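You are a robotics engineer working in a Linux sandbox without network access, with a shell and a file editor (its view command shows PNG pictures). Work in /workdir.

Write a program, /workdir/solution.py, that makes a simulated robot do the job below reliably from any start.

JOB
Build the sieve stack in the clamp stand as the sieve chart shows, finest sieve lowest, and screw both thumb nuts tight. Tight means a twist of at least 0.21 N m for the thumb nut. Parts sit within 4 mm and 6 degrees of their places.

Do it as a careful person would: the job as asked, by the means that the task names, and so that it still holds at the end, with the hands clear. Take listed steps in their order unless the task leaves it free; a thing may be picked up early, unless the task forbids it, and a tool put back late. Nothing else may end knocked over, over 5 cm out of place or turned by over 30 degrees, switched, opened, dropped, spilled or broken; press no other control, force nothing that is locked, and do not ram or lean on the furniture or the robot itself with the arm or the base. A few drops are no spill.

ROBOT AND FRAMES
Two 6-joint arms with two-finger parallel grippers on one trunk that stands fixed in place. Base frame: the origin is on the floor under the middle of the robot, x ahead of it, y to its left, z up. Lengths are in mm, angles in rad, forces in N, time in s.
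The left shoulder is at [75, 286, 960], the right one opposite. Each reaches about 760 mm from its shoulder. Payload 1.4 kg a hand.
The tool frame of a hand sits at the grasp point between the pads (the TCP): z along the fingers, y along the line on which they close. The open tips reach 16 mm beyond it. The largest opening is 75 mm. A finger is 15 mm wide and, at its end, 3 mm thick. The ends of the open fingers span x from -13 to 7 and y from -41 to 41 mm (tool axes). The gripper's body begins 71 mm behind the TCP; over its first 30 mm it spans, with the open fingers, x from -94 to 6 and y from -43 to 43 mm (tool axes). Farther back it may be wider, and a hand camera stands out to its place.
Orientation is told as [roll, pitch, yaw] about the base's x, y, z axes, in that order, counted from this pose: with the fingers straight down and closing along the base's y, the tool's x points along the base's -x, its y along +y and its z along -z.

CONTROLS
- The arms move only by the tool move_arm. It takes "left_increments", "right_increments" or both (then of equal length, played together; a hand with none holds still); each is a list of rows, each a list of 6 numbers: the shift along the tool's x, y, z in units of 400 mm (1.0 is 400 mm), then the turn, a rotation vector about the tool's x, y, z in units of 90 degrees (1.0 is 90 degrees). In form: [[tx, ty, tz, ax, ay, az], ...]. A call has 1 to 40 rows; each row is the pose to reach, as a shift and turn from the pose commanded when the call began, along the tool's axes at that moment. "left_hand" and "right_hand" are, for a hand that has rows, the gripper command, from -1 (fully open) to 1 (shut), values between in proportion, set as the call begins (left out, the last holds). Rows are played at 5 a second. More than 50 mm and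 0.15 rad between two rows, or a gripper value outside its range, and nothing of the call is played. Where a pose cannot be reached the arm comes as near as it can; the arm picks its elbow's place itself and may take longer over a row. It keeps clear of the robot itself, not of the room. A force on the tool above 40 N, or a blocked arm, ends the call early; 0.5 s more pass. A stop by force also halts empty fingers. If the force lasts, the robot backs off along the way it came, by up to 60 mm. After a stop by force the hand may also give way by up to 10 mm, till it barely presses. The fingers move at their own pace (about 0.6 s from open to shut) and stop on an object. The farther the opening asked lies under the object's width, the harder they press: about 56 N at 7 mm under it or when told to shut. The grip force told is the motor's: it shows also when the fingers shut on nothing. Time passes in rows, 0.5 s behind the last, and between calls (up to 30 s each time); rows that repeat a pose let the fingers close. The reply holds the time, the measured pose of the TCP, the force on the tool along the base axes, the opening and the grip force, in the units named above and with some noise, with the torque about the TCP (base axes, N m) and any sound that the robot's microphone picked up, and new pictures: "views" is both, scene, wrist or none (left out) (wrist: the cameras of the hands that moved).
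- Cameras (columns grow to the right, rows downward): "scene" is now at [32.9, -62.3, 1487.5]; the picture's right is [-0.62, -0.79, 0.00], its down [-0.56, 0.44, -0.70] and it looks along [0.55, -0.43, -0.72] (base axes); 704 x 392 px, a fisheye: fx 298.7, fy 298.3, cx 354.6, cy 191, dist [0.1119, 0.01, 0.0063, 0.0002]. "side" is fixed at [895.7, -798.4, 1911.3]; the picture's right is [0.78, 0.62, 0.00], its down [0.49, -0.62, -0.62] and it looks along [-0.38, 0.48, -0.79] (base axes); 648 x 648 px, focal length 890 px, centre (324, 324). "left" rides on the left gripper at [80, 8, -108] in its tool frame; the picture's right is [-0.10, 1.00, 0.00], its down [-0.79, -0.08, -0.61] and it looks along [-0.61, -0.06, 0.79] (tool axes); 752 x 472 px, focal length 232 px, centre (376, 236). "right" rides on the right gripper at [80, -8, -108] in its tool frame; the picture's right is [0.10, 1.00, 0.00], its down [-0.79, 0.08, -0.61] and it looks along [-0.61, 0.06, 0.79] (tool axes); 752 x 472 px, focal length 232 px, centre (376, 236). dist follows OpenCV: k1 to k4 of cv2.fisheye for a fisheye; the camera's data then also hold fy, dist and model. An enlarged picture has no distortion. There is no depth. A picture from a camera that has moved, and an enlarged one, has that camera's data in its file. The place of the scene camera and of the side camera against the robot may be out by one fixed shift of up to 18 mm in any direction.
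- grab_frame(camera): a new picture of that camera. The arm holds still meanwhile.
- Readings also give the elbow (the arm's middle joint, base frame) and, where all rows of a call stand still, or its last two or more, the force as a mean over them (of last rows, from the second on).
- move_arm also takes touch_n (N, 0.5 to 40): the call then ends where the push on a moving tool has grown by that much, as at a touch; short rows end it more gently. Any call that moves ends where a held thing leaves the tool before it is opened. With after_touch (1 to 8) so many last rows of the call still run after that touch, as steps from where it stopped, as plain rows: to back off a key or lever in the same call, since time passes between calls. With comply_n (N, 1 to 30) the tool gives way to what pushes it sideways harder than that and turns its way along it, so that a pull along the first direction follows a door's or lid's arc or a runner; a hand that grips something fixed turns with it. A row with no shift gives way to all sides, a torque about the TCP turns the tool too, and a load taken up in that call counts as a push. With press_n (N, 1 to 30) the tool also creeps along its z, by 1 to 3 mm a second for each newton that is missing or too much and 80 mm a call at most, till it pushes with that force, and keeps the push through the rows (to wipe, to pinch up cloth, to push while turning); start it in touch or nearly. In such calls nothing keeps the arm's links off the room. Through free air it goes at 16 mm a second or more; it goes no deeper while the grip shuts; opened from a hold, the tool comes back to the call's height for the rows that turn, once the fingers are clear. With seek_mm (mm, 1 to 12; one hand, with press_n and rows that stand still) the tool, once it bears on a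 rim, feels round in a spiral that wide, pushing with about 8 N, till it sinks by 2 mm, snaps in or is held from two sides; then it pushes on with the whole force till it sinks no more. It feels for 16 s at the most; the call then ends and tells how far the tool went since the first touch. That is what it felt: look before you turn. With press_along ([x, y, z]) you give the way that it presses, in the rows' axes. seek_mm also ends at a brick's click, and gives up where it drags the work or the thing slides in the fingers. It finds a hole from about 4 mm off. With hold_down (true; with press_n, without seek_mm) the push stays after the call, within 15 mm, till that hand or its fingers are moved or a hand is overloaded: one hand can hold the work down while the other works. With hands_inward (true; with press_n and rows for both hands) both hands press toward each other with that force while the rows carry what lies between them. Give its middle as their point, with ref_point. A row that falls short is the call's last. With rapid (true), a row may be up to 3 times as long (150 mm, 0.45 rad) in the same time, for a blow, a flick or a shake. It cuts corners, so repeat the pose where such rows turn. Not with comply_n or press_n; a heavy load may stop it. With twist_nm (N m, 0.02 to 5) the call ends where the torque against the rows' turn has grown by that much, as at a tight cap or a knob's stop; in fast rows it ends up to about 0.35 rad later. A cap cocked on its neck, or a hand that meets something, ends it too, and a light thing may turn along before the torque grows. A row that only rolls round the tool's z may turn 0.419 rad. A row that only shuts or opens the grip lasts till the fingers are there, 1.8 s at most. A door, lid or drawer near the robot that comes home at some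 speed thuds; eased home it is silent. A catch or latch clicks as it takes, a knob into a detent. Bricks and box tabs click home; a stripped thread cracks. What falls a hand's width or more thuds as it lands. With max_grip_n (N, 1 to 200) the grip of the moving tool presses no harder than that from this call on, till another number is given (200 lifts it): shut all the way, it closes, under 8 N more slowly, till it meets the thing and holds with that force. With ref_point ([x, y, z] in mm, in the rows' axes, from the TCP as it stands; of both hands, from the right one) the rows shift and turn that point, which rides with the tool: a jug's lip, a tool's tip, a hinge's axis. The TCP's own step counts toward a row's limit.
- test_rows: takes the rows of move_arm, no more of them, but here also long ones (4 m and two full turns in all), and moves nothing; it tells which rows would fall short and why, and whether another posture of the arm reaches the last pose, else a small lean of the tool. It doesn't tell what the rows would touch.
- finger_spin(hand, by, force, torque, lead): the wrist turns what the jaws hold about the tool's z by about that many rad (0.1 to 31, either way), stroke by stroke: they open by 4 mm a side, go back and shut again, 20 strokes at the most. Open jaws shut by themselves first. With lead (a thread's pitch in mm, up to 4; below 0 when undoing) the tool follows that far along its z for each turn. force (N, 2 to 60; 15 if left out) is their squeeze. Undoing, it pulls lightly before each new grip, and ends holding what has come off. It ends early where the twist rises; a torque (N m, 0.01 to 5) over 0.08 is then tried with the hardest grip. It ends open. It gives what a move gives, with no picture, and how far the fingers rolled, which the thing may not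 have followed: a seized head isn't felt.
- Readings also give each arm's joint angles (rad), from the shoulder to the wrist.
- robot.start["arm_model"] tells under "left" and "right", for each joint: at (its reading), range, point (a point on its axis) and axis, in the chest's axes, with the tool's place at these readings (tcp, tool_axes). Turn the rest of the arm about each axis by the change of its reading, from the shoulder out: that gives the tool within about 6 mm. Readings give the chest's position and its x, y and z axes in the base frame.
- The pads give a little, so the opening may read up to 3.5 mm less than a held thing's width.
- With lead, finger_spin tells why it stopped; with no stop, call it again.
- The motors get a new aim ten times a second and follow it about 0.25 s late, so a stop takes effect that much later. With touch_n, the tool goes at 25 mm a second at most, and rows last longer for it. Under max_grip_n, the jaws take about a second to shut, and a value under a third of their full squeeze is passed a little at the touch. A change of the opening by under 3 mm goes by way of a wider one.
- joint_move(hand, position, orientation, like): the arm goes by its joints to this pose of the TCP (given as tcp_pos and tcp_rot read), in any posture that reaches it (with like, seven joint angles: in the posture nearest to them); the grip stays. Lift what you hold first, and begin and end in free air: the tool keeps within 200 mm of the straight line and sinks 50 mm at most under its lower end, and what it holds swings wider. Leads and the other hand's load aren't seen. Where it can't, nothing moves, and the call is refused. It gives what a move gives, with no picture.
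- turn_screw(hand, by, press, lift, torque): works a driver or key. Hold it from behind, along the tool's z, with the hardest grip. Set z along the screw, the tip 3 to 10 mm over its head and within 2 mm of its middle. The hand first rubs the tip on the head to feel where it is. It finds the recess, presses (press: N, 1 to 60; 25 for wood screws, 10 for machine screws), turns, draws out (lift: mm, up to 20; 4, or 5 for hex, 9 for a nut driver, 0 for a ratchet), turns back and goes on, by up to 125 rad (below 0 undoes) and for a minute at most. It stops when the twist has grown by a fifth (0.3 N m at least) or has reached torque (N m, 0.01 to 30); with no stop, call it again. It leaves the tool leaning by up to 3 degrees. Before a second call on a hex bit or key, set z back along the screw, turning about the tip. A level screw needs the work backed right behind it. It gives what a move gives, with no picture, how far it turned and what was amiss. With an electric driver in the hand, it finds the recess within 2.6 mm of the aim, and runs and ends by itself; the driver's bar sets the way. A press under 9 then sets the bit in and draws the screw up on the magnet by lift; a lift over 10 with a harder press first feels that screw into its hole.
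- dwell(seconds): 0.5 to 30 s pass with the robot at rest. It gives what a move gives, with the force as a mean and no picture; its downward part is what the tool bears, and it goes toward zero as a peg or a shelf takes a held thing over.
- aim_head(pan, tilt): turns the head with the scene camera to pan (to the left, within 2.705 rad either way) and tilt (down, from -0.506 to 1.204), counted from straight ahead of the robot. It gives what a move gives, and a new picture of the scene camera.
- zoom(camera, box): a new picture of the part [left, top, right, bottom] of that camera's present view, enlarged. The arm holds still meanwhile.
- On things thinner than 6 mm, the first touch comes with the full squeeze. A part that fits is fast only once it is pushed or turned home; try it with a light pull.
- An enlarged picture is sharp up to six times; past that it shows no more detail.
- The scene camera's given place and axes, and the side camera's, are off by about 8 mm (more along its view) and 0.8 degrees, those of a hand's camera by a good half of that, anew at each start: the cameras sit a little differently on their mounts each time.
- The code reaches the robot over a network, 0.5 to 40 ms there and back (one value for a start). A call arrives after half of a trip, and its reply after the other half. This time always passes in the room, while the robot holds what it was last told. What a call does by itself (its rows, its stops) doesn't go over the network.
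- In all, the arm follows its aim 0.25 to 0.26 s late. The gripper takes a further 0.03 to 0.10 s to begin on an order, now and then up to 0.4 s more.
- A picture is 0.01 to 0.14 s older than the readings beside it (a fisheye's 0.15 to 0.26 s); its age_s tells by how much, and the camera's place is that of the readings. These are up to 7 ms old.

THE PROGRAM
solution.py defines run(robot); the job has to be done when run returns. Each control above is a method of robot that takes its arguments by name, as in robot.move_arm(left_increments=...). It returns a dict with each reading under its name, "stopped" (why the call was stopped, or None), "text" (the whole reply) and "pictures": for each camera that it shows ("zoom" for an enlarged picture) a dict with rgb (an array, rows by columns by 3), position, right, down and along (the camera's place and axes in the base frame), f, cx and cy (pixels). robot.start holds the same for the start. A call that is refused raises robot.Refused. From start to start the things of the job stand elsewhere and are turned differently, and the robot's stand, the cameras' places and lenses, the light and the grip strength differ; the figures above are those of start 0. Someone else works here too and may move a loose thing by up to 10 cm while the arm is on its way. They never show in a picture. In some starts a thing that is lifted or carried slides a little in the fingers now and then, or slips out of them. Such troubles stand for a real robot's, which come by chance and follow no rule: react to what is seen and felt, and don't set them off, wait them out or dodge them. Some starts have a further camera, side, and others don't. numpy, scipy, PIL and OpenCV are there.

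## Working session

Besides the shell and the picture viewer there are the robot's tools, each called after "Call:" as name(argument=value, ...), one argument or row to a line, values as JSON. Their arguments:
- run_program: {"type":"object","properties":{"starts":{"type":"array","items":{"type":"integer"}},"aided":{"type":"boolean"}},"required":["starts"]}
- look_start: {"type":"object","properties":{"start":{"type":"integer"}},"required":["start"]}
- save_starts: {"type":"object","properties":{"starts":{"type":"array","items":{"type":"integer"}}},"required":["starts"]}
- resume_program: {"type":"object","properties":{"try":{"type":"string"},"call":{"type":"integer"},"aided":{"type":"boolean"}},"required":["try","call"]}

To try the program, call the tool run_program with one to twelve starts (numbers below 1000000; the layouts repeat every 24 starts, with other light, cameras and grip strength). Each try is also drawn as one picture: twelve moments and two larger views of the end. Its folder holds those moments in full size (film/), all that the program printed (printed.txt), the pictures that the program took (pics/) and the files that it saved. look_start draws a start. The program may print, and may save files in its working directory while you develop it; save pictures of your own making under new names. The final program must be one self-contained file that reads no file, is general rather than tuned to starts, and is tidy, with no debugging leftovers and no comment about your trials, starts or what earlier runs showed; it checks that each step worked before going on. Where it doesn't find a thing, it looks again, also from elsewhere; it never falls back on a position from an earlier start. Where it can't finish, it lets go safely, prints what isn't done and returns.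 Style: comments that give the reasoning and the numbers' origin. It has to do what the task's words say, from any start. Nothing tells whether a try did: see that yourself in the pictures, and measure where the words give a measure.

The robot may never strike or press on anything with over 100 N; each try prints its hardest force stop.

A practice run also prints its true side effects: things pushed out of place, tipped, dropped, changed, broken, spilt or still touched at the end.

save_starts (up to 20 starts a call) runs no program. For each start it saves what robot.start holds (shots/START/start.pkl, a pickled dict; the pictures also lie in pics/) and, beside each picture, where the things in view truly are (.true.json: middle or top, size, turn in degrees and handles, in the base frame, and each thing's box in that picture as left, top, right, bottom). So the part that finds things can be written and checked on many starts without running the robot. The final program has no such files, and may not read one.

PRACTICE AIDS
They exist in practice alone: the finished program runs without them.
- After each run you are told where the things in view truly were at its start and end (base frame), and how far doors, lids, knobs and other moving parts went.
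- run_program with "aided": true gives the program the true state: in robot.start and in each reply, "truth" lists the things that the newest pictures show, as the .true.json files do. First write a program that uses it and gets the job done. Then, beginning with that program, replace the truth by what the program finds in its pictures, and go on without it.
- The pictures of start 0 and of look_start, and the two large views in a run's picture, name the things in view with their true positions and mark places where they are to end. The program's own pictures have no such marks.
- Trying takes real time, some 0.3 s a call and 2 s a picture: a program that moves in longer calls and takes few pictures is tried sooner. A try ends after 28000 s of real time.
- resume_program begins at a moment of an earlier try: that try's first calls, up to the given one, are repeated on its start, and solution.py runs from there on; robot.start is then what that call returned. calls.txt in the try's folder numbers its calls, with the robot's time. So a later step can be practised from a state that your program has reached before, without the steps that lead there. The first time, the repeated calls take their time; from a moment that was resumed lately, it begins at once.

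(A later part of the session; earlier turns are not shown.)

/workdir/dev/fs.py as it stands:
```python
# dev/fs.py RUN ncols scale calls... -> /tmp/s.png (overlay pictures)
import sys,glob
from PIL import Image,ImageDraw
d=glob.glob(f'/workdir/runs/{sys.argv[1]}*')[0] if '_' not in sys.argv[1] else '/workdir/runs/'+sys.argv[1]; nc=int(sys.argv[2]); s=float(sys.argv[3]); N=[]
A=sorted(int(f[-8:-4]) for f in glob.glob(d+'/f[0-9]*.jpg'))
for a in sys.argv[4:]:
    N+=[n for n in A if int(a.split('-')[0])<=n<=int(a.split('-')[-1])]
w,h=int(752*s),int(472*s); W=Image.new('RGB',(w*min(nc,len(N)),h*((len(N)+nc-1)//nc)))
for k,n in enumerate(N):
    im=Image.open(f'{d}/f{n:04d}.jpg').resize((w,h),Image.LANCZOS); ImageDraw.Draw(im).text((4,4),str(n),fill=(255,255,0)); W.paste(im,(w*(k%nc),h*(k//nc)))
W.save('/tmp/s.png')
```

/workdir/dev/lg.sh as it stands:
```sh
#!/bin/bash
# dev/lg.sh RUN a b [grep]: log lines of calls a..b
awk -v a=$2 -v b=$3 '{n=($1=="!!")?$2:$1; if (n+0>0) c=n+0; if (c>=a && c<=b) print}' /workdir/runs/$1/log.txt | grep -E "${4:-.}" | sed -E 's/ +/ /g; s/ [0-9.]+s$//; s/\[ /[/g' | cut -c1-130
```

```bash
cd /workdir; dev/lg.sh 034_start50 372 600 "PICK|miss|lowered|Could|!!|survey|held|r2[0-9]|r45" | cut -c1-110 | head -90
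```

```text
372 t=594 PICK sleeve [460.8 -172.2 802.7] right tilt 38 yaw 18/17 ease 16
 376 SLEEVE r25 s0.72 d [-1.3 -0.7 -1.8] a [-0.5 0.3 0. ]
 held gap 18.9 hold [7.7 -0.1 17.9] offset [7.6 12. -14.6] skew [-1.2 6. 0.8]
 387 ASM r20 s0.58 d [1.9 -1.5 -3.1] a [-0.5 0.6 0. ] top [2.2 0. ]
 390 miss [-2.2 1.7 41.1] lean 0.7 gap 18.8 
 392 miss [0.1 -0.6 32.7] lean 0.2 gap 18.8 
 397 lowered [0.1 0.4 1.2] cmd [1.6 -1.6 3.3]
 398 miss [0.2 -0.4 4. ] lean 0.2 gap 18.8 
401 t=640 PICK sleeve [411. 49.4 802.7] right tilt 46 yaw 45/28 ease 13
 404 SLEEVE r25 s0.75 d [-7.1 15.1 4.3] a [2.6 1. 0. ]
 held gap 17.7 hold [10.4 0.1 16.2] offset [4.8 18.6 -10.4] skew [-0.4 5.9 1.1]
 413 ASM r20 s0.57 d [-2.7 5.4 -1. ] a [1.9 1. -0.2] top [2.4 0. ]
 416 miss [3.5 -0.5 28.2] lean 3.8 gap 17.7 
 420 miss [-0.2 -1.1 31.8] lean 0.4 gap 17.7 
 422 miss [0.4 -0.9 32. ] lean 0.2 gap 17.7 
 425 lowered [2. 2.7 24.3] cmd [-0.7 -1.8 -2.1]
 426 miss [2.3 1.9 28.7] lean 1.2 gap 17.7 
 427 miss [0.9 0.9 28.7] lean 1.0 gap 17.7 
 430 miss [0.2 -1.6 31.8] lean 0.6 gap 17.7 
 432 miss [-0.1 -1.7 32.5] lean 1.1 gap 17.7 
 435 miss [-0.7 -0.7 34.7] lean 0.6 gap 17.6 
 439 lowered [3.6 3.6 23.9] cmd [-0.4 -2.6 -2.9]
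 440 miss [5.5 3.7 26.4] lean 2.0 gap 17.6 
 441 miss [6.5 4.2 26.5] lean 1.8 gap 17.6 
 445 miss [-0.7 -0.5 32.6] lean 0.5 gap 17.6 
 448 lowered [4.7 0.6 25.4] cmd [-0.3 -0.1 -3.1]
 449 miss [4.7 0. 28.7] lean 1.9 gap 17.6 
 450 miss [3.3 -0.6 28.5] lean 2.6 gap 17.6 
 453 miss [-1.1 -3. 33.2] lean 0.4 gap 17.6 
 456 miss [0. -0.2 35.7] lean 0.2 gap 17.6 
 460 lowered [4.1 2.6 22.4] cmd [0.1 -1.8 -2. ]
 461 miss [5.6 3.6 25.2] lean 1.4 gap 17.6 
462 Could not fit the sleeve: the sleeve stops 26 mm from its seat.
 473 lowered [6.4 4.9 23.7] cmd [-1.8 -1.9 -4.6]
 489 ASM r45 s0.64 d [9.3 -2.5 -24.3] a [-2.4 -0.3 2. ] top [4. 1.3]
 493 ASM r45 s0.57 d [13. 15.9 1.5] a [2.3 -5.3 -0.7] top [3.8 1.5]
 494 survey 3 of 3 bench 802.7 [554.5 -93.1 802.7]
494 t=757 PICK sleeve [414.7 52.8 802.7] right tilt 44 yaw 45/28 ease 14
 497 SLEEVE r25 s0.74 d [-4.1 6.6 4.6] a [1.1 1. -0. ]
 held gap 17.9 hold [9.1 0.2 16.7] offset [2.5 22.3 -10.7] skew [-2.3 5.8 1. ]
 506 ASM r20 s0.61 d [1.1 -2.9 1.1] a [0.1 0.6 0.1] top [3.7 0.2]
 509 miss [-2.1 -0.2 23.5] lean 3.4 gap 17.9 
 511 miss [-1. -1.4 32.1] lean 3.0 gap 17.9 
 516 miss [-3.1 -3.6 25.5] lean 1.4 gap 17.9 
 521 miss [-0.6 -3.2 33.7] lean 1.7 gap 17.5 
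 523 miss [0.8 -1.2 35.3] lean 0.5 gap 17.5 
 527 lowered [3.6 2.9 24.8] cmd [0.5 -1. -1.2]
 528 miss [4.3 2.5 27.1] lean 2.0 gap 17.5 
 529 miss [3.9 2.4 27.1] lean 2.1 gap 17.5 
 533 miss [-0.2 0.1 31.6] lean 0.1 gap 17.5 
 536 lowered [2.2 2.2 25.1] cmd [-0.4 -1.7 -3.3]
 537 miss [2.4 2.4 28.8] lean 1.6 gap 17.5 
 538 miss [3.1 2.7 28.8] lean 2.0 gap 17.5 
 542 miss [1.1 -1.5 30.9] lean 0.9 gap 17.5 
 545 miss [-1.4 0.5 33.8] lean 0.9 gap 17.5 
 547 miss [0.1 -0.7 32.8] lean 0.3 gap 17.5 
 550 lowered [2.5 1.5 24.3] cmd [-1. -1.2 -2.1]
 551 miss [1.7 0.1 28. ] lean 2.2 gap 17.5 
 552 miss [0.2 -0.7 28.1] lean 1.7 gap 17.5 
 557 miss [1. -1.7 33.3] lean 0.4 gap 17.5 
 560 miss [-0.4 0. 33.3] lean 0.1 gap 17.5 
 564 lowered [2.2 1.7 23.5] cmd [-0.6 -1.4 -3. ]
 565 miss [3.5 2.5 27. ] lean 2.0 gap 17.5 
565 Could not fit the sleeve: the sleeve stops 27 mm from its seat.
 !! 566 None [('heard', 'thud, thud, thud, thud')]
 575 lowered [5.8 6.8 28.7] cmd [-1.1 -3.1 -4.9]
 592 ASM r45 s0.31 d [8.5 -0.7 -22.6] a [-1.2 2.7 -7.4] top [2.3 -1. ]
592 Could not fit the sleeve: the left hand's camera does not find the stand.
```

```bash
cd /workdir && dev/lg.sh 034_start50 401 426 | cut -c1-110; python3 dev/fs.py 034_start50 3 0.8 404-411 422 426 560
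```

```text
 401 ASM r12 s0.67 d [-0.2 -1.1 -0.3] a [-0.1 0.2 -0.3] top [2.6 0.3]
 401 SLEEVE r6 s0.79 d [2.9 0.8 -0.7] a [0.1 -0.3 0. ]
== checkpoint 401 t 640 wall 682
401 t=640 PICK sleeve [411. 49.4 802.7] right tilt 46 yaw 45/28 ease 13
 404 SLEEVE r25 s0.75 d [-7.1 15.1 4.3] a [2.6 1. 0. ]
 406 SLEEVE r7 s0.77 d [-0.6 -0.5 -0.9] a [3.3 1.2 0. ]
 408 SLEEVE r5 s0.80 d [0.5 -1.3 -0.5] a [3.3 1.3 -0. ]
 411 SLEEVE r6 s0.77 d [-1.3 0.9 1.5] a [1.4 -0.5 0. ]
 held gap 17.7 hold [10.4 0.1 16.2] offset [4.8 18.6 -10.4] skew [-0.4 5.9 1.1]
 413 ASM r20 s0.57 d [-2.7 5.4 -1. ] a [1.9 1. -0.2] top [2.4 0. ]
 413 SLEEVE r5 s0.46 d [-1.9 -1.1 0.5] a [-1.5 2.8 0. ]
 413 SLEEVE r16 s0.62 d [6. 5.2 7.7] a [0.5 8.6 0. ]
 416 ASM r7 s0.60 d [-2.4 -2.7 2. ] a [0. 0.2 -0.1] top [2.4 0.7]
 416 SLEEVE r3 s0.22 d [0.4 -0.6 4.6] a [-0.3 -0.2 -0. ]
 416 SLEEVE r12 s0.62 d [0.9 -1.9 -10.6] a [-3.7 -1.2 -0. ]
 416 miss [3.5 -0.5 28.2] lean 3.8 gap 17.7 
 420 ASM r7 s0.63 d [-0.1 0.6 0.5] a [-0.2 0. 0. ] top [3.2 1. ]
 420 SLEEVE r3 s0.55 d [0.3 0.3 0. ] a [-0.4 0.3 -0. ]
 420 miss [-0.2 -1.1 31.8] lean 0.4 gap 17.7 
 422 ASM r7 s0.64 d [0.1 -0.1 1.6] a [0.1 -0.1 0. ] top [3.6 1.2]
 422 SLEEVE r3 s0.59 d [0.2 0.1 -0.1] a [-0.1 -0.3 -0. ]
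 422 miss [0.4 -0.9 32. ] lean 0.2 gap 17.7 
 425 lowered [2. 2.7 24.3] cmd [-0.7 -1.8 -2.1]
 426 ASM r7 s0.64 d [-1.4 0.2 -0.9] a [-0.1 0. -0.3] top [3.9 1.2]
 426 SLEEVE r3 s0.56 d [-1.1 -0.2 0.1] a [-0.2 0.5 0. ]
 426 miss [2.3 1.9 28.7] lean 1.2 gap 17.7 
```

View /tmp/s.png

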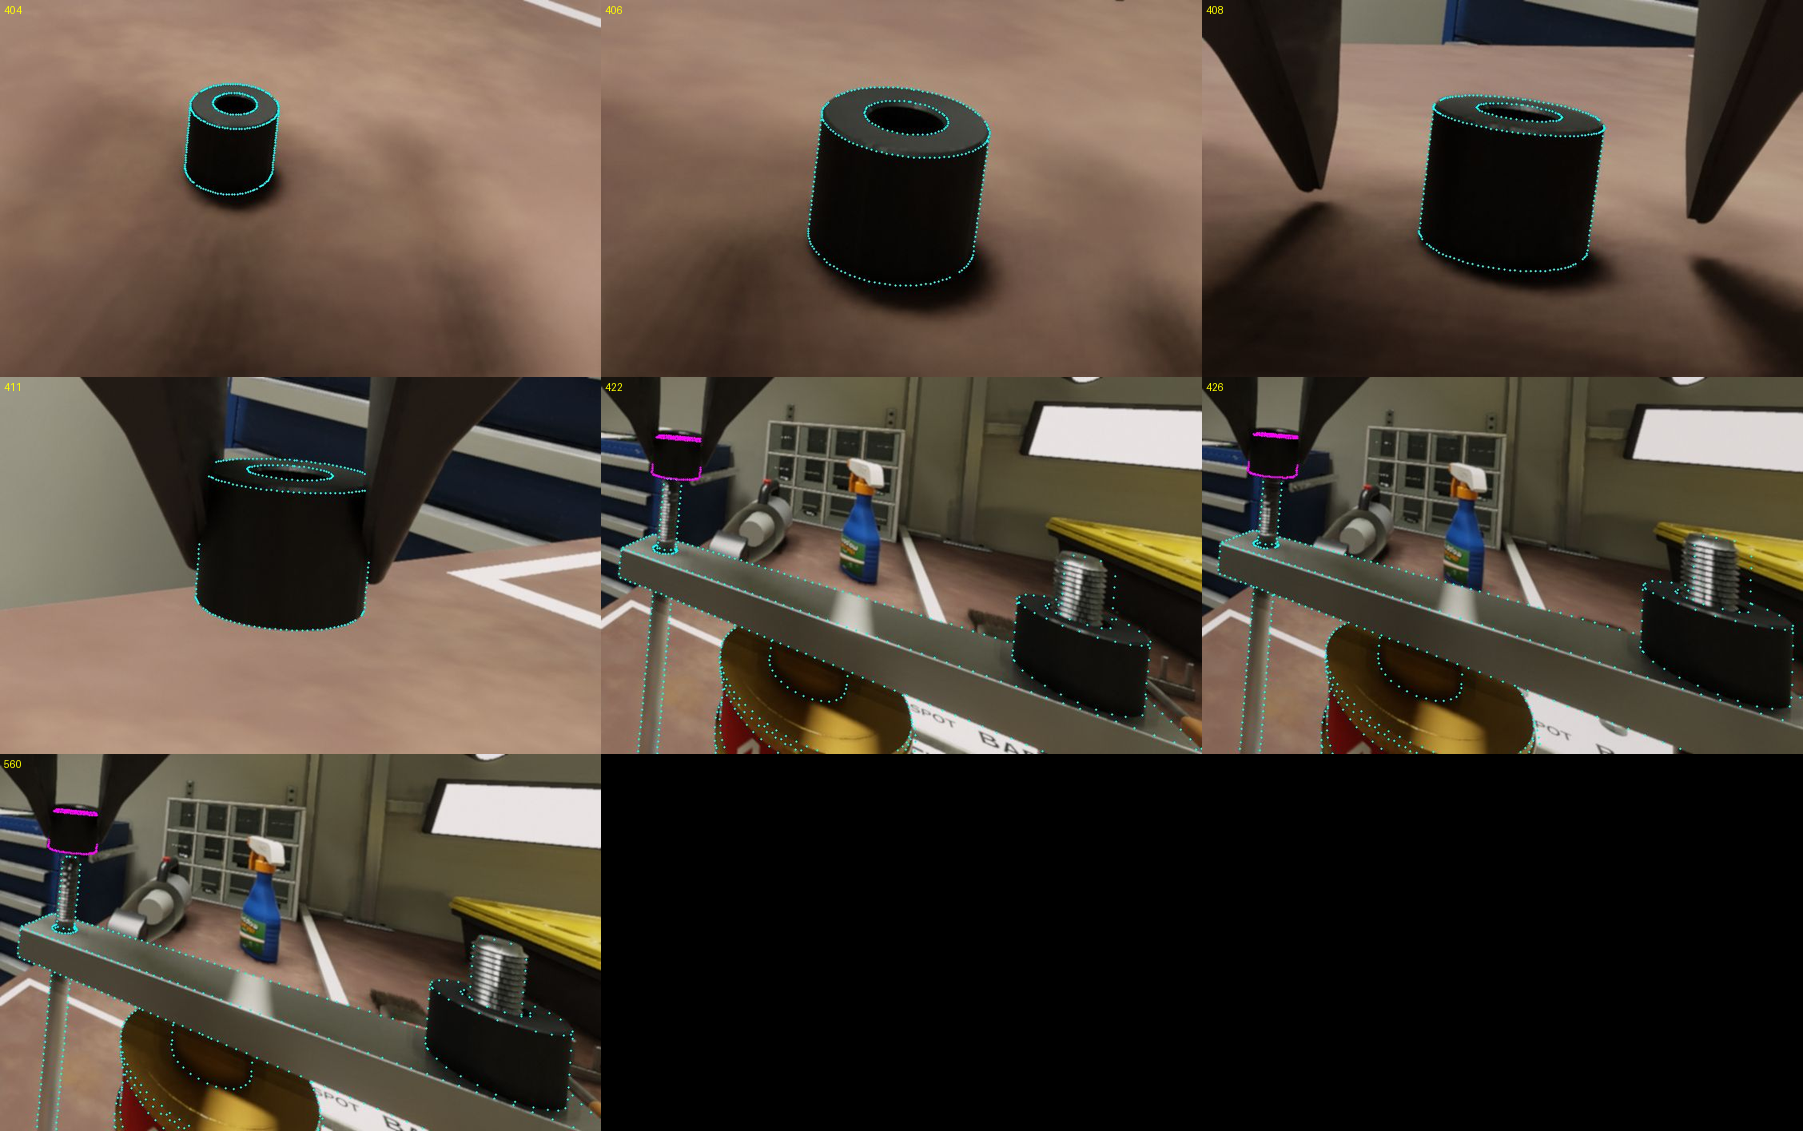

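```bash
cd /workdir && wc -l src/*.py && cat src/a_base.py src/b_shapes.py
```

```text
   88 src/a_base.py
  196 src/b_shapes.py
  201 src/c_vision.py
  147 src/d_survey.py
  296 src/e_arm.py
   79 src/f_plan.py
  414 src/g_job.py
  174 src/h_nuts.py
   52 src/i_run.py
 1647 total
"""Build the sieve stack in the clamp stand and tighten both thumb nuts.

The head camera finds the parts. Every grip and every fit is then guided by the
camera of the working hand, since the arm's readings are further off (some mm,
2 to 6 degrees) than the fits allow (1.5 to 2.5 mm). Lengths are in mm, angles
in rad, and a pose is a pair (position, axes as the columns of a matrix).
"""
import contextlib
import functools
import itertools
from collections import Counter

import cv2
import numpy as np
from scipy.optimize import linear_sum_assignment
from scipy.spatial import ConvexHull
from scipy.spatial.transform import Rotation

DEG = np.pi / 180
X, Y, Z = np.eye(3)
LEVEL = np.eye(3)
FINGERS_DOWN = np.diag([-1.0, 1.0, -1.0])


class Trouble(Exception):
    """A step did not work; the text says what was seen or felt."""


def turn(vector):
    return Rotation.from_rotvec(vector).as_matrix()


def turn_vector(axes):
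    return Rotation.from_matrix(axes).as_rotvec()


def turn_onto(a, b):
    """The smallest rotation that takes the unit vector a onto b."""
    axis = np.cross(a, b)
    return turn(unit(axis) * np.arctan2(norm(axis), a @ b))


def norm(v):
    return np.linalg.norm(v, axis=-1)


def unit(v):
    return v / (norm(v)[..., None] + 1e-12)


def at_most(v, length):
    return min(norm(v), length) * unit(v)


def flat(v):
    return v * (1, 1, 0)


def bearing(v):
    return np.arctan2(v[1], v[0])


def ahead(yaw):
    return np.array([np.cos(yaw), np.sin(yaw), 0.0])


def wrap(angle, period=2 * np.pi):
    return (angle + period / 2) % period - period / 2


def lean(axes):
    return np.arccos(np.clip(axes[2, 2], -1, 1))


def compose(a, b):
    """Pose b, given in the frame of pose a, in the frame that a is given in."""
    return a[0] + a[1] @ b[0], a[1] @ b[1]


def inverse(pose):
    return -pose[1].T @ pose[0], pose[1].T


def hand_axes(yaw, tilt):
    """Tool axes with the fingers leaning by tilt from straight down toward yaw."""
    return turn(Z * yaw) @ turn(-Y * tilt) @ FINGERS_DOWN


# ---------------------------------------------------------------------------
# Shapes: each body tells which edges it shows to an eye, and what it hides.
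# ---------------------------------------------------------------------------

class Turned:
    """A body of revolution. The profile (r, z) runs up the outside and back
    down the inside; creases numbers the corners that show even face on."""

    def __init__(self, profile, creases):
        self.start = np.array(profile, float)
        self.end = np.roll(self.start, -1, 0)
        self.normal = unit((self.end - self.start)[:, ::-1] * (1, -1))
        self.creases = creases
        radius, top = self.start.max(0)
        self.box = Hull(list(itertools.product((-radius, radius), (-radius, radius), (self.start[0, 1], top))))

    def edges(self, eye, step):
        reach, facing = norm(eye[:2]) + 1e-9, bearing(eye)
        for i, (r, z) in enumerate(self.start):
            before, after = self.normal[i - 1], self.normal[i]
            if r > 0:
                angle = np.arange(0, 2 * np.pi, step / r)
                view = np.c_[reach * np.cos(angle - facing) - r, np.full(len(angle), eye[2] - z)]
                fronts = (view @ before > 0).astype(int) + (view @ after > 0)
                convex = before[0] * after[1] > before[1] * after[0]
                angle = angle[(fronts == 1) & convex | (fronts == 2) & (i in self.creases)]
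                out = np.c_[np.cos(angle), np.sin(angle), 0 * angle]
                yield r * out + z * Z, np.cross(Z, out)
            # A wall's outline runs where the view grazes it.
            length = norm(self.end[i] - self.start[i])
            if after[0] > 0.5 and length > 2:
                cosine = (r - after[1] / after[0] * (eye[2] - z)) / reach
                for side in (-1, 1) if abs(cosine) < 1 else ():
                    out = ahead(facing + side * np.arccos(cosine))
                    along = after[0] * Z - after[1] * out
                    yield line_points(r * out + z * Z, along, length, step)

    def hides(self, points, eye):
        ray = unit(eye - points)[:, None]
        p = points[:, None]
        (r0, z0), (r1, z1) = self.start.T, self.end.T
        level = z0 == z1
        slope = (r1 - r0) / np.where(level, 1, z1 - z0)
        # Hits within 1.5 mm are the edge's own surface.
        near, far = 1.5, norm(eye - points)[:, None]
        with np.errstate(all="ignore"):
            t = (z0 - p[..., 2]) / ray[..., 2]
            r = norm(p[..., :2] + t[..., None] * ray[..., :2])
            hit = level & (t > near) & (t < far) & ((r - r0) * (r - r1) < 0)
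            radius, growth = r0 + slope * (p[..., 2] - z0), slope * ray[..., 2]
            a = (ray[..., :2] ** 2).sum(-1) - growth ** 2
            b = (ray[..., :2] * p[..., :2]).sum(-1) - radius * growth
            root = np.sqrt(b * b - a * ((p[..., :2] ** 2).sum(-1) - radius ** 2))
            for t in ((root - b) / a, (-root - b) / a):
                z = p[..., 2] + t * ray[..., 2]
                hit |= ~level & (t > near) & (t < far) & ((z - z0) * (z - z1) < 0)
        return hit.any(1)


class Hull:
    """A convex body that only hides things."""

    def __init__(self, corners):
        self.planes = np.unique(ConvexHull(corners).equations.round(6), axis=0)
        self.box = self

    def edges(self, eye, step):
        return ()

    def hides(self, points, eye):
        depth = points @ self.planes[:, :3].T + self.planes[:, 3]
        rate = unit(eye - points) @ self.planes[:, :3].T + 1e-12
        t = -depth / rate
        enter = np.where(rate < 0, t, 1.5).max(1)
        return np.where(rate > 0, t, 1e9).min(1) > enter + 0.1


class Block(Hull):
    """A box with upright bores, given as (x, radius)."""

    def __init__(self, size, bores=()):
        self.half = np.array(size) / 2
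        self.middle = self.half * Z
        self.bores = bores
        super().__init__([self.middle + self.half * s for s in itertools.product((-1, 1), repeat=3)])

    def edges(self, eye, step):
        eye = eye - self.middle
        for k, s, t in itertools.product(range(3), (-1, 1), (-1, 1)):
            i, j = (k + 1) % 3, (k + 2) % 3
            if s * eye[i] > self.half[i] or t * eye[j] > self.half[j]:
                corner = self.middle + self.half * (s * LEVEL[i] + t * LEVEL[j] - LEVEL[k])
                yield line_points(corner, LEVEL[k], 2 * self.half[k], step)
        for x, r in self.bores if abs(eye[2]) > self.half[2] else ():
            angle = np.arange(0, 2 * np.pi, step / r / 2)
            out = np.c_[np.cos(angle), np.sin(angle), 0 * angle]
            yield self.middle + x * X + np.sign(eye[2]) * self.half * Z + r * out, np.cross(Z, out)


class Wire:
    """A fixed outline, for a body that is always seen from the same side."""

    def __init__(self, corners):
        self.corners = np.array(corners, float)
        self.box = self

    def edges(self, eye, step):
        return [line_points(a, unit(b - a), norm(b - a), step) for a, b in itertools.pairwise(self.corners)]

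    def hides(self, points, eye):
        return np.zeros(len(points), bool)


def line_points(start, along, length, step):
    n = max(1, round(length / step))
    return start + np.outer((np.arange(n) + 0.5) * length / n, along), np.tile(along, (n, 1))


class Shape:
    """Bodies that move as one. step is the spacing of the edge samples, and posts are upright
    cylinders (x, y, radius, height) that cover it, to keep clear of. Each body has
    its place in the shape's frame, and a play by which it may slide sideways from there."""

    def __init__(self, bodies, step, posts=(), places=0.0, plays=0.0):
        self.bodies, self.step, self.posts = bodies, step, posts
        self.places, self.plays = np.zeros((len(bodies), 3)) + places, np.zeros(len(bodies)) + plays

    def joined(self, other, at, play):
        """This shape with another one set on it."""
        return Shape(self.bodies + other.bodies, self.step,
                     self.posts + [(x + at[0], y + at[1], r, top + at[2]) for x, y, r, top in other.posts],
                     np.r_[self.places, other.places + at], np.r_[self.plays, other.plays + play])

    def hides(self, pose, points, eye):
        points, eye = (points - pose[0]) @ pose[1], (eye - pose[0]) @ pose[1]
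        hidden = np.zeros(len(points), bool)
        for body, at in zip(self.bodies, self.places):
            # Only lines of sight that pass through the body's box need a closer look.
            ask = np.flatnonzero(~hidden & body.box.hides(points - at, eye - at))
            hidden[ask] = body.hides(points[ask] - at, eye - at)
        return hidden

    def edges(self, pose, eye, others=()):
        """Points and tangents, in the shape's frame, and the bodies' numbers, of the edges
        that the eye sees past the shape itself and past others, a list of (shape, pose)."""
        found = [(points + at, tangents, np.full(len(points), number))
                 for number, (body, at) in enumerate(zip(self.bodies, self.places))
                 for points, tangents in body.edges((eye - pose[0]) @ pose[1] - at, self.step)]
        edges = [np.concatenate(column) for column in zip(*found)]
        for shape, where in [(self, pose), *others]:
            seen = ~shape.hides(where, pose[0] + edges[0] @ pose[1].T, eye)
            edges = [column[seen] for column in edges]
        return edges


# The parts' sizes, as measured on the parts. Each frame sits under the middle
# of its part; the bar's and the stand's x runs through both holes or rods.
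ROD_X, ROD_TOP, PLATE_TOP = 58.0, 246.0, 14.0
SPIGOT = 6.0  # how deep a sieve or the lid sits in the sieve below
PITCH = 30.0 - SPIGOT
LID_SEAT = PLATE_TOP + 7 * PITCH
BAR_SEAT = LID_SEAT + 22
SLEEVE_SEAT = BAR_SEAT + 12
NUT_SEAT = SLEEVE_SEAT + 16
THREAD_START = ROD_TOP - 7  # a nut slides on this far before its thread takes

ROD = Turned([(0, PLATE_TOP), (3.95, PLATE_TOP), (3.95, 218), (3.7, 218), (3.7, 245), (2.7, ROD_TOP), (0, ROD_TOP)],
             (2,))
RING = Turned([(26.8, PLATE_TOP), (30.5, PLATE_TOP), (30.5, 19), (26.8, 19)], range(4))
STAND = Shape([ROD, ROD, Block((149.5, 75, 12)), RING], 2.5,
              [(x, y, 29, 19) for x in (-52, 0, 52) for y in (-15, 15)]
              + [(x, 0, 4, ROD_TOP) for x in (-ROD_X, ROD_X)], [-ROD_X * X, ROD_X * X, 2 * Z, 0 * Z])
SIEVE = Shape([Turned([(0, 0), (23.7, 0), (25.8, 2.2), (25.8, 6), (28, 6), (29, 6.7), (29, 7.9), (27.5, 9.1),
                       (27.5, 10.4), (27.5, 26.3), (29, 28.2), (29, 29), (28.4, 30), (27.2, 30), (26.5, 29.3),
                       (26.5, 7), (0, 7)], (8, 9, 14))], 1.5, [(0, 0, 29, 30)])
LID = Shape([Turned([(0, 0), (24, 0), (25.8, 2.2), (25.8, 6), (29, 6), (29, 8), (12, 8), (12, 21.2), (11.2, 22),
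                     (0, 22)], (5, 6, 7))], 1.2, [(0, 0, 29, 8), (0, 0, 12, 22)])
BAR = Shape([Block((144, 24, 12), [(-ROD_X, 5.15), (ROD_X, 5.15)])], 2.0, [(x, 0, 14, 12) for x in range(-60, 61, 15)])
SLEEVE = Shape([Turned([(5, 0), (9.5, 0), (10, 0.5), (10, 15.5), (9.5, 16), (5, 16)], (3, 5))],
               0.6, [(0, 0, 10, 16)])
NUT = Shape([Turned([(4.2, 0), (7.5, 0), (8, 0.5), (8, 5), (13, 5), (14, 6), (14, 14), (13, 15), (4.2, 15)],
                    (6, 8))], 0.7, [(0, 0, 14, 15)])

# A finger in the tool frame: corners (x, z) of its wedge, and its thickness at each.
FINGER = [(7, 16, 2.5), (-4.5, 16, 2.5), (-55, -45, 20), (-92, -55, 24), (-92, -65, 26), (7, -65, 26)]
# The outline that the fully open fingers show to their own camera.
FINGERTIPS = Shape([Wire(np.array([(7, 44.9, -12), (7, 43, -1.6), (7, 40, 15), (7, 37.5, 16), (-4.5, 37.5, 16),
                                   (-18, 37.5, 0.9)]) * (1, side, 1)) for side in (-1, 1)], 0.7)


def gripper(gap):
    """The fingers at this opening, and the body behind them."""
    return Shape([Hull([(x, side * (gap / 2 + k * thick), z) for x, z, thick in FINGER for k in (0, 1)])
                  for side in (-1, 1)] + [Hull(list(itertools.product((-94, 6), (-43, 43), (-101, -71))))], 1.0)
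```

```bash
cd /workdir && cat src/c_vision.py
```

```text
# ---------------------------------------------------------------------------
# Seeing: lay a shape's edges onto the edges in a picture.
# ---------------------------------------------------------------------------

DIRECTIONS = 12  # edge directions that the coarse search tells apart
SURE = 0.55  # a true outline finds edges along half to three quarters of its length
FAINT = 0.06  # an edge counts by half where the brightness changes by this share a pixel


def shrunk(picture, scale):
    return cv2.resize(picture, None, fx=scale, fy=scale, interpolation=cv2.INTER_AREA)


class View:
    """A picture and its pinhole camera; axes holds right, down and along as columns."""

    def __init__(self, rgb, eye, axes, f, centre):
        self.rgb, self.eye, self.axes, self.f, self.centre = rgb, eye, axes, f, np.array(centre, float)
        self.smooth = cv2.GaussianBlur(rgb.astype(np.float32), (0, 0), 0.8)
        self.maps = {}

    @classmethod
    def of(cls, picture, change=(np.zeros(3), LEVEL)):
        axes = turn(turn_vector(np.c_[picture["right"], picture["down"], picture["along"]].astype(float)))
        eye, axes = compose(change, (np.array(picture["position"], float), axes))
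        return cls(np.asarray(picture["rgb"]), eye, axes, picture["f"], (picture["cx"], picture["cy"]))

    def pixels(self, points):
        local = (points - self.eye) @ self.axes
        return self.centre - 0.5 + self.f * local[..., :2] / np.maximum(local[..., 2:], 1.0)

    def shows(self, pixels, border=0):
        return ((pixels >= border) & (pixels <= np.array(self.rgb.shape[1::-1]) - 1 - border)).all(-1)

    def colours(self, pixels):
        grid = pixels.reshape(len(pixels), -1, 2).astype(np.float32)
        found = cv2.remap(self.smooth, grid, None, cv2.INTER_LINEAR, borderMode=cv2.BORDER_REPLICATE)
        return found.reshape(*pixels.shape[:-1], 3)

    def outline(self, pose, points, tangents):
        """Where edge points appear, and the edges' normals there."""
        world = pose[0] + points @ pose[1].T
        pixels = self.pixels(world)
        along = unit(self.pixels(world + 0.1 * tangents @ pose[1].T) - pixels)
        return pixels, along[:, ::-1] * (1, -1)

    def edge_maps(self, scale):
        """For each direction, a shrunken map of how clearly an edge runs that way. Edges are found at a finer
        scale and thinned to their crests, so that close ones stay apart and soft shadows count for little."""
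        finer = min(1.0, 2.5 * scale)
        small = np.log(shrunk(self.smooth, finer) + 20)  # so that edges in the shade count too
        gx, gy = (cv2.Sobel(small, cv2.CV_32F, i, 1 - i, scale=1 / 8) for i in (1, 0))
        xx, xy, yy = (np.einsum("ijk,ijk->ij", a, b) for a, b in ((gx, gx), (gx, gy), (gy, gy)))
        ways = np.float32([ahead(k * np.pi / DIRECTIONS)[:2] for k in range(DIRECTIONS)])
        slopes = [np.sqrt(np.abs(c * c * xx + 2 * c * s * xy + s * s * yy)) for c, s in ways]
        maps = []
        for k, (across, step) in enumerate(zip(slopes, ways.round().astype(int))):
            crest = across >= np.maximum(np.roll(across, step, (1, 0)), np.roll(across, -step, (1, 0)))
            clear = crest * np.maximum(across - 1.5 * slopes[k - DIRECTIONS // 2], 0) / (across + FAINT)
            spread = cv2.GaussianBlur(shrunk(cv2.dilate(clear, np.ones((3, 3))), scale / finer), (0, 0), 0.6)
            maps.append(np.pad(spread[1:-1, 1:-1], 1))
        return np.array(maps)

    def edge_peaks(self, pixels, normals, span):
        """Offsets and clearness (0 to 1) of all edges within span pixels along each normal."""
        offsets = np.arange(-span - 2, span + 3)
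        line = pixels[:, None] + offsets[:, None] * normals[:, None]
        sideways = (normals[:, ::-1] * (1, -1))[:, None]
        profile = sum(self.colours(line + k * sideways) for k in (-1.5, 0, 1.5)) / 3
        slope = norm(profile[:, 2:] - profile[:, :-2]) / 2
        before, here, after = slope[:, :-2], slope[:, 1:-1], slope[:, 2:]
        peak = (here >= before) & (here > after)
        exact = offsets[2:-2] + peak * (after - before) / np.maximum(4 * here - 2 * before - 2 * after, 1e-6)
        contrast = (here / (profile[:, 2:-2].mean(-1) + 25)) ** 2
        return exact, peak * contrast / (contrast + FAINT ** 2)


def direction_bins(normals):
    return np.round(bearing(normals.T) * DIRECTIONS / np.pi).astype(int) % DIRECTIONS


class Fit:
    """A pose found in a picture. support is the share of the outline that
    lies on edges, and slides tells how far each body lies from its place."""

    def __init__(self, pose, support, slides=None):
        self.pose, self.support, self.slides = pose, support, slides


def chance_support(shape):
    """The support that an outline can find on mere clutter; small and straight ones find the most."""
    return 0.44 if shape in (BAR, SLEEVE, NUT) else 0.34


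def refine(view, shape, pose, guess, spread, others=(), start=1.2):
    """Pull the outline onto the edges near it, from start mm away down to a pixel.
    spread (x, y, z, and turns about them) is how far the truth may lie from guess."""
    slides = np.zeros_like(shape.places)
    prior = 1 / np.square(np.r_[spread, np.repeat(shape.plays, 2)] + 1e-4)
    for stage, width in enumerate(start * np.array([1, 1, 0.7, 0.5, 0.35, 0.25, 0.15, 0.1])):
        if stage in (0, 3):
            edges = shape.edges(pose, view.eye, others)
            shown = view.shows(view.pixels(pose[0] + edges[0] @ pose[1].T), 4)
            if shown.sum() < 15:
                return Fit(pose, 0.0)
            points, tangents, owners = (column[shown] for column in edges)
            pivot = points.mean(0)
        middle, world = pose[0] + pose[1] @ pivot, pose[0] + (points + slides[owners]) @ pose[1].T
        pixels, normals = view.outline(pose, points + slides[owners], tangents)
        sigma = max(width * view.f / norm(middle - view.eye), 0.9)
        offsets, clearness = view.edge_peaks(pixels, normals, int(2.5 * sigma) + 1)
        share = clearness * np.exp(-0.5 * (offsets / sigma) ** 2)
        miss = (share * offsets).sum(1) / (share.sum(1) + 1e-9)
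        # Neighbouring samples err together, so each counts as good to 2 px only.
        weight = share.max(1) / max(2.0, sigma) ** 2
        moves = [*LEVEL, *(np.cross(axis, world - middle) for axis in LEVEL)]
        rates = np.stack([((view.pixels(world + 1e-3 * m) - pixels) * normals).sum(1) / 1e-3 for m in moves], 1)
        sliding = np.eye(len(slides))[owners, :, None] * (rates[:, :3] @ pose[1])[:, None, :2]
        rates = np.c_[rates, sliding.reshape(len(rates), -1)]
        lack = np.r_[guess[0] + guess[1] @ pivot - middle, turn_vector(guess[1] @ pose[1].T), -slides[:, :2].ravel()]
        step = np.linalg.solve(np.diag(prior) + rates.T @ (rates * weight[:, None]),
                               prior * lack + rates.T @ (miss * weight))
        axes = turn(step[3:6]) @ pose[1]
        pose = middle + step[:3] - axes @ pivot, axes
        slides[:, :2] += step[6:].reshape(-1, 2)
    return Fit(pose, share.max(1).mean(), slides)


def search(view, edges, guess, reach, angles, grain, count):
    """Try all poses within reach mm and these angles of guess, in steps of grain mm.
    Returns the best ones whose outlines differ in the picture."""
    points, tangents = edges
    pivot = points.mean(0)
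    size = np.percentile(norm(points - pivot), 90)
    middle = guess[0] + guess[1] @ pivot
    scale = min(1.0, round((middle - view.eye) @ view.axes[:, 2] / view.f / grain, 2))
    if scale not in view.maps:
        view.maps[scale] = view.edge_maps(scale)
    maps = view.maps[scale]

    def steps(limit, step):
        n = int(limit / step + 0.5)
        return np.arange(-n, n + 1) * step

    # The steps in depth and angle shift the outline's far points by 1.2 and 2 grains.
    deep = 1.2 * grain * norm(middle - view.eye) / size
    shifts = np.array(list(itertools.product(*[steps(reach, grain)] * 2, steps(reach, deep))))
    shifts = shifts[norm(shifts) < reach + deep / 2] @ turn_onto(Z, unit(middle - view.eye)).T
    found = []
    for vector in itertools.product(*(steps(angle, 2 * grain / size) for angle in angles)):
        axes = turn(vector) @ guess[1]
        _, normals = view.outline((middle, axes), points - pivot, tangents)
        x, y, z = (np.float32((middle - view.eye + (points - pivot) @ axes.T) @ view.axes).T[:, :, None]
                   + np.float32(shifts @ view.axes).T[:, None])
        u, v = (np.clip(np.int32(w / z * np.float32(view.f * scale) + np.float32(centre * scale)), 0, n - 1)
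                for w, centre, n in zip((x, y), view.centre, maps.shape[:0:-1]))
        scores = maps[direction_bins(normals)[:, None], v, u].mean(0)
        top = np.argsort(-scores)[:12]
        found += zip(scores[top], zip(middle + shifts[top] - axes @ pivot, itertools.repeat(axes)))
    found.sort(key=lambda f: -f[0])
    best, outlines = [], []
    for score, pose in found:
        if len(best) == count or score < 0.75 * found[0][0]:
            break
        outline = view.pixels(pose[0] + points @ pose[1].T)
        if all(norm(outline - other).mean() > 1.5 / scale for other in outlines):
            best.append(pose)
            outlines.append(outline)
    return best


def locate(view, shape, guess, reach, tilt, yaw=0.0, others=()):
    """Find a shape that lies within reach mm, tilt and yaw of guess. A wide search goes in coarse steps;
    as rims show several edges within 2 mm, each of its finds is then followed up in fine ones."""
    points, tangents, _ = shape.edges(guess, view.eye, others)
    shown = np.flatnonzero(view.shows(view.pixels(guess[0] + points @ guess[1].T)))
    if len(shown) < 15:
        return Fit(guess, 0.0)
    some = shown[np.linspace(0, len(shown) - 1, 110).astype(int)]
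    edges, angles = (points[some], tangents[some]), np.array([tilt, tilt, yaw])
    fine = min(0.45 * shape.step, 0.8)
    grain = max(fine, reach / 15)
    poses = search(view, edges, guess, reach, angles, grain, 5)
    if grain > 1.3 * fine:
        poses = [near for pose in poses
                 for near in search(view, edges, pose, 2.5 * grain, np.minimum(angles, 1.2 * DEG), fine, 1)]
    spread = np.r_[[reach] * 3, angles] / 2
    return max((refine(view, shape, pose, guess, spread, others, fine) for pose in poses),
               key=lambda fit: fit.support)


def locate_widening(view, shape, guess, reach, tilt, yaw, others):
    """Like locate, but where the find is not sure, a search twice as wide gets its chance too."""
    fit = locate(view, shape, guess, reach, tilt, yaw, others)
    if fit.support > SURE:
        return fit
    wider = locate(view, shape, guess, min(2 * reach + 6, 55), min(2.5 * tilt, 12 * DEG), min(2.5 * yaw, 12 * DEG),
                   others)
    return wider if wider.support > fit.support + 0.03 else fit
```

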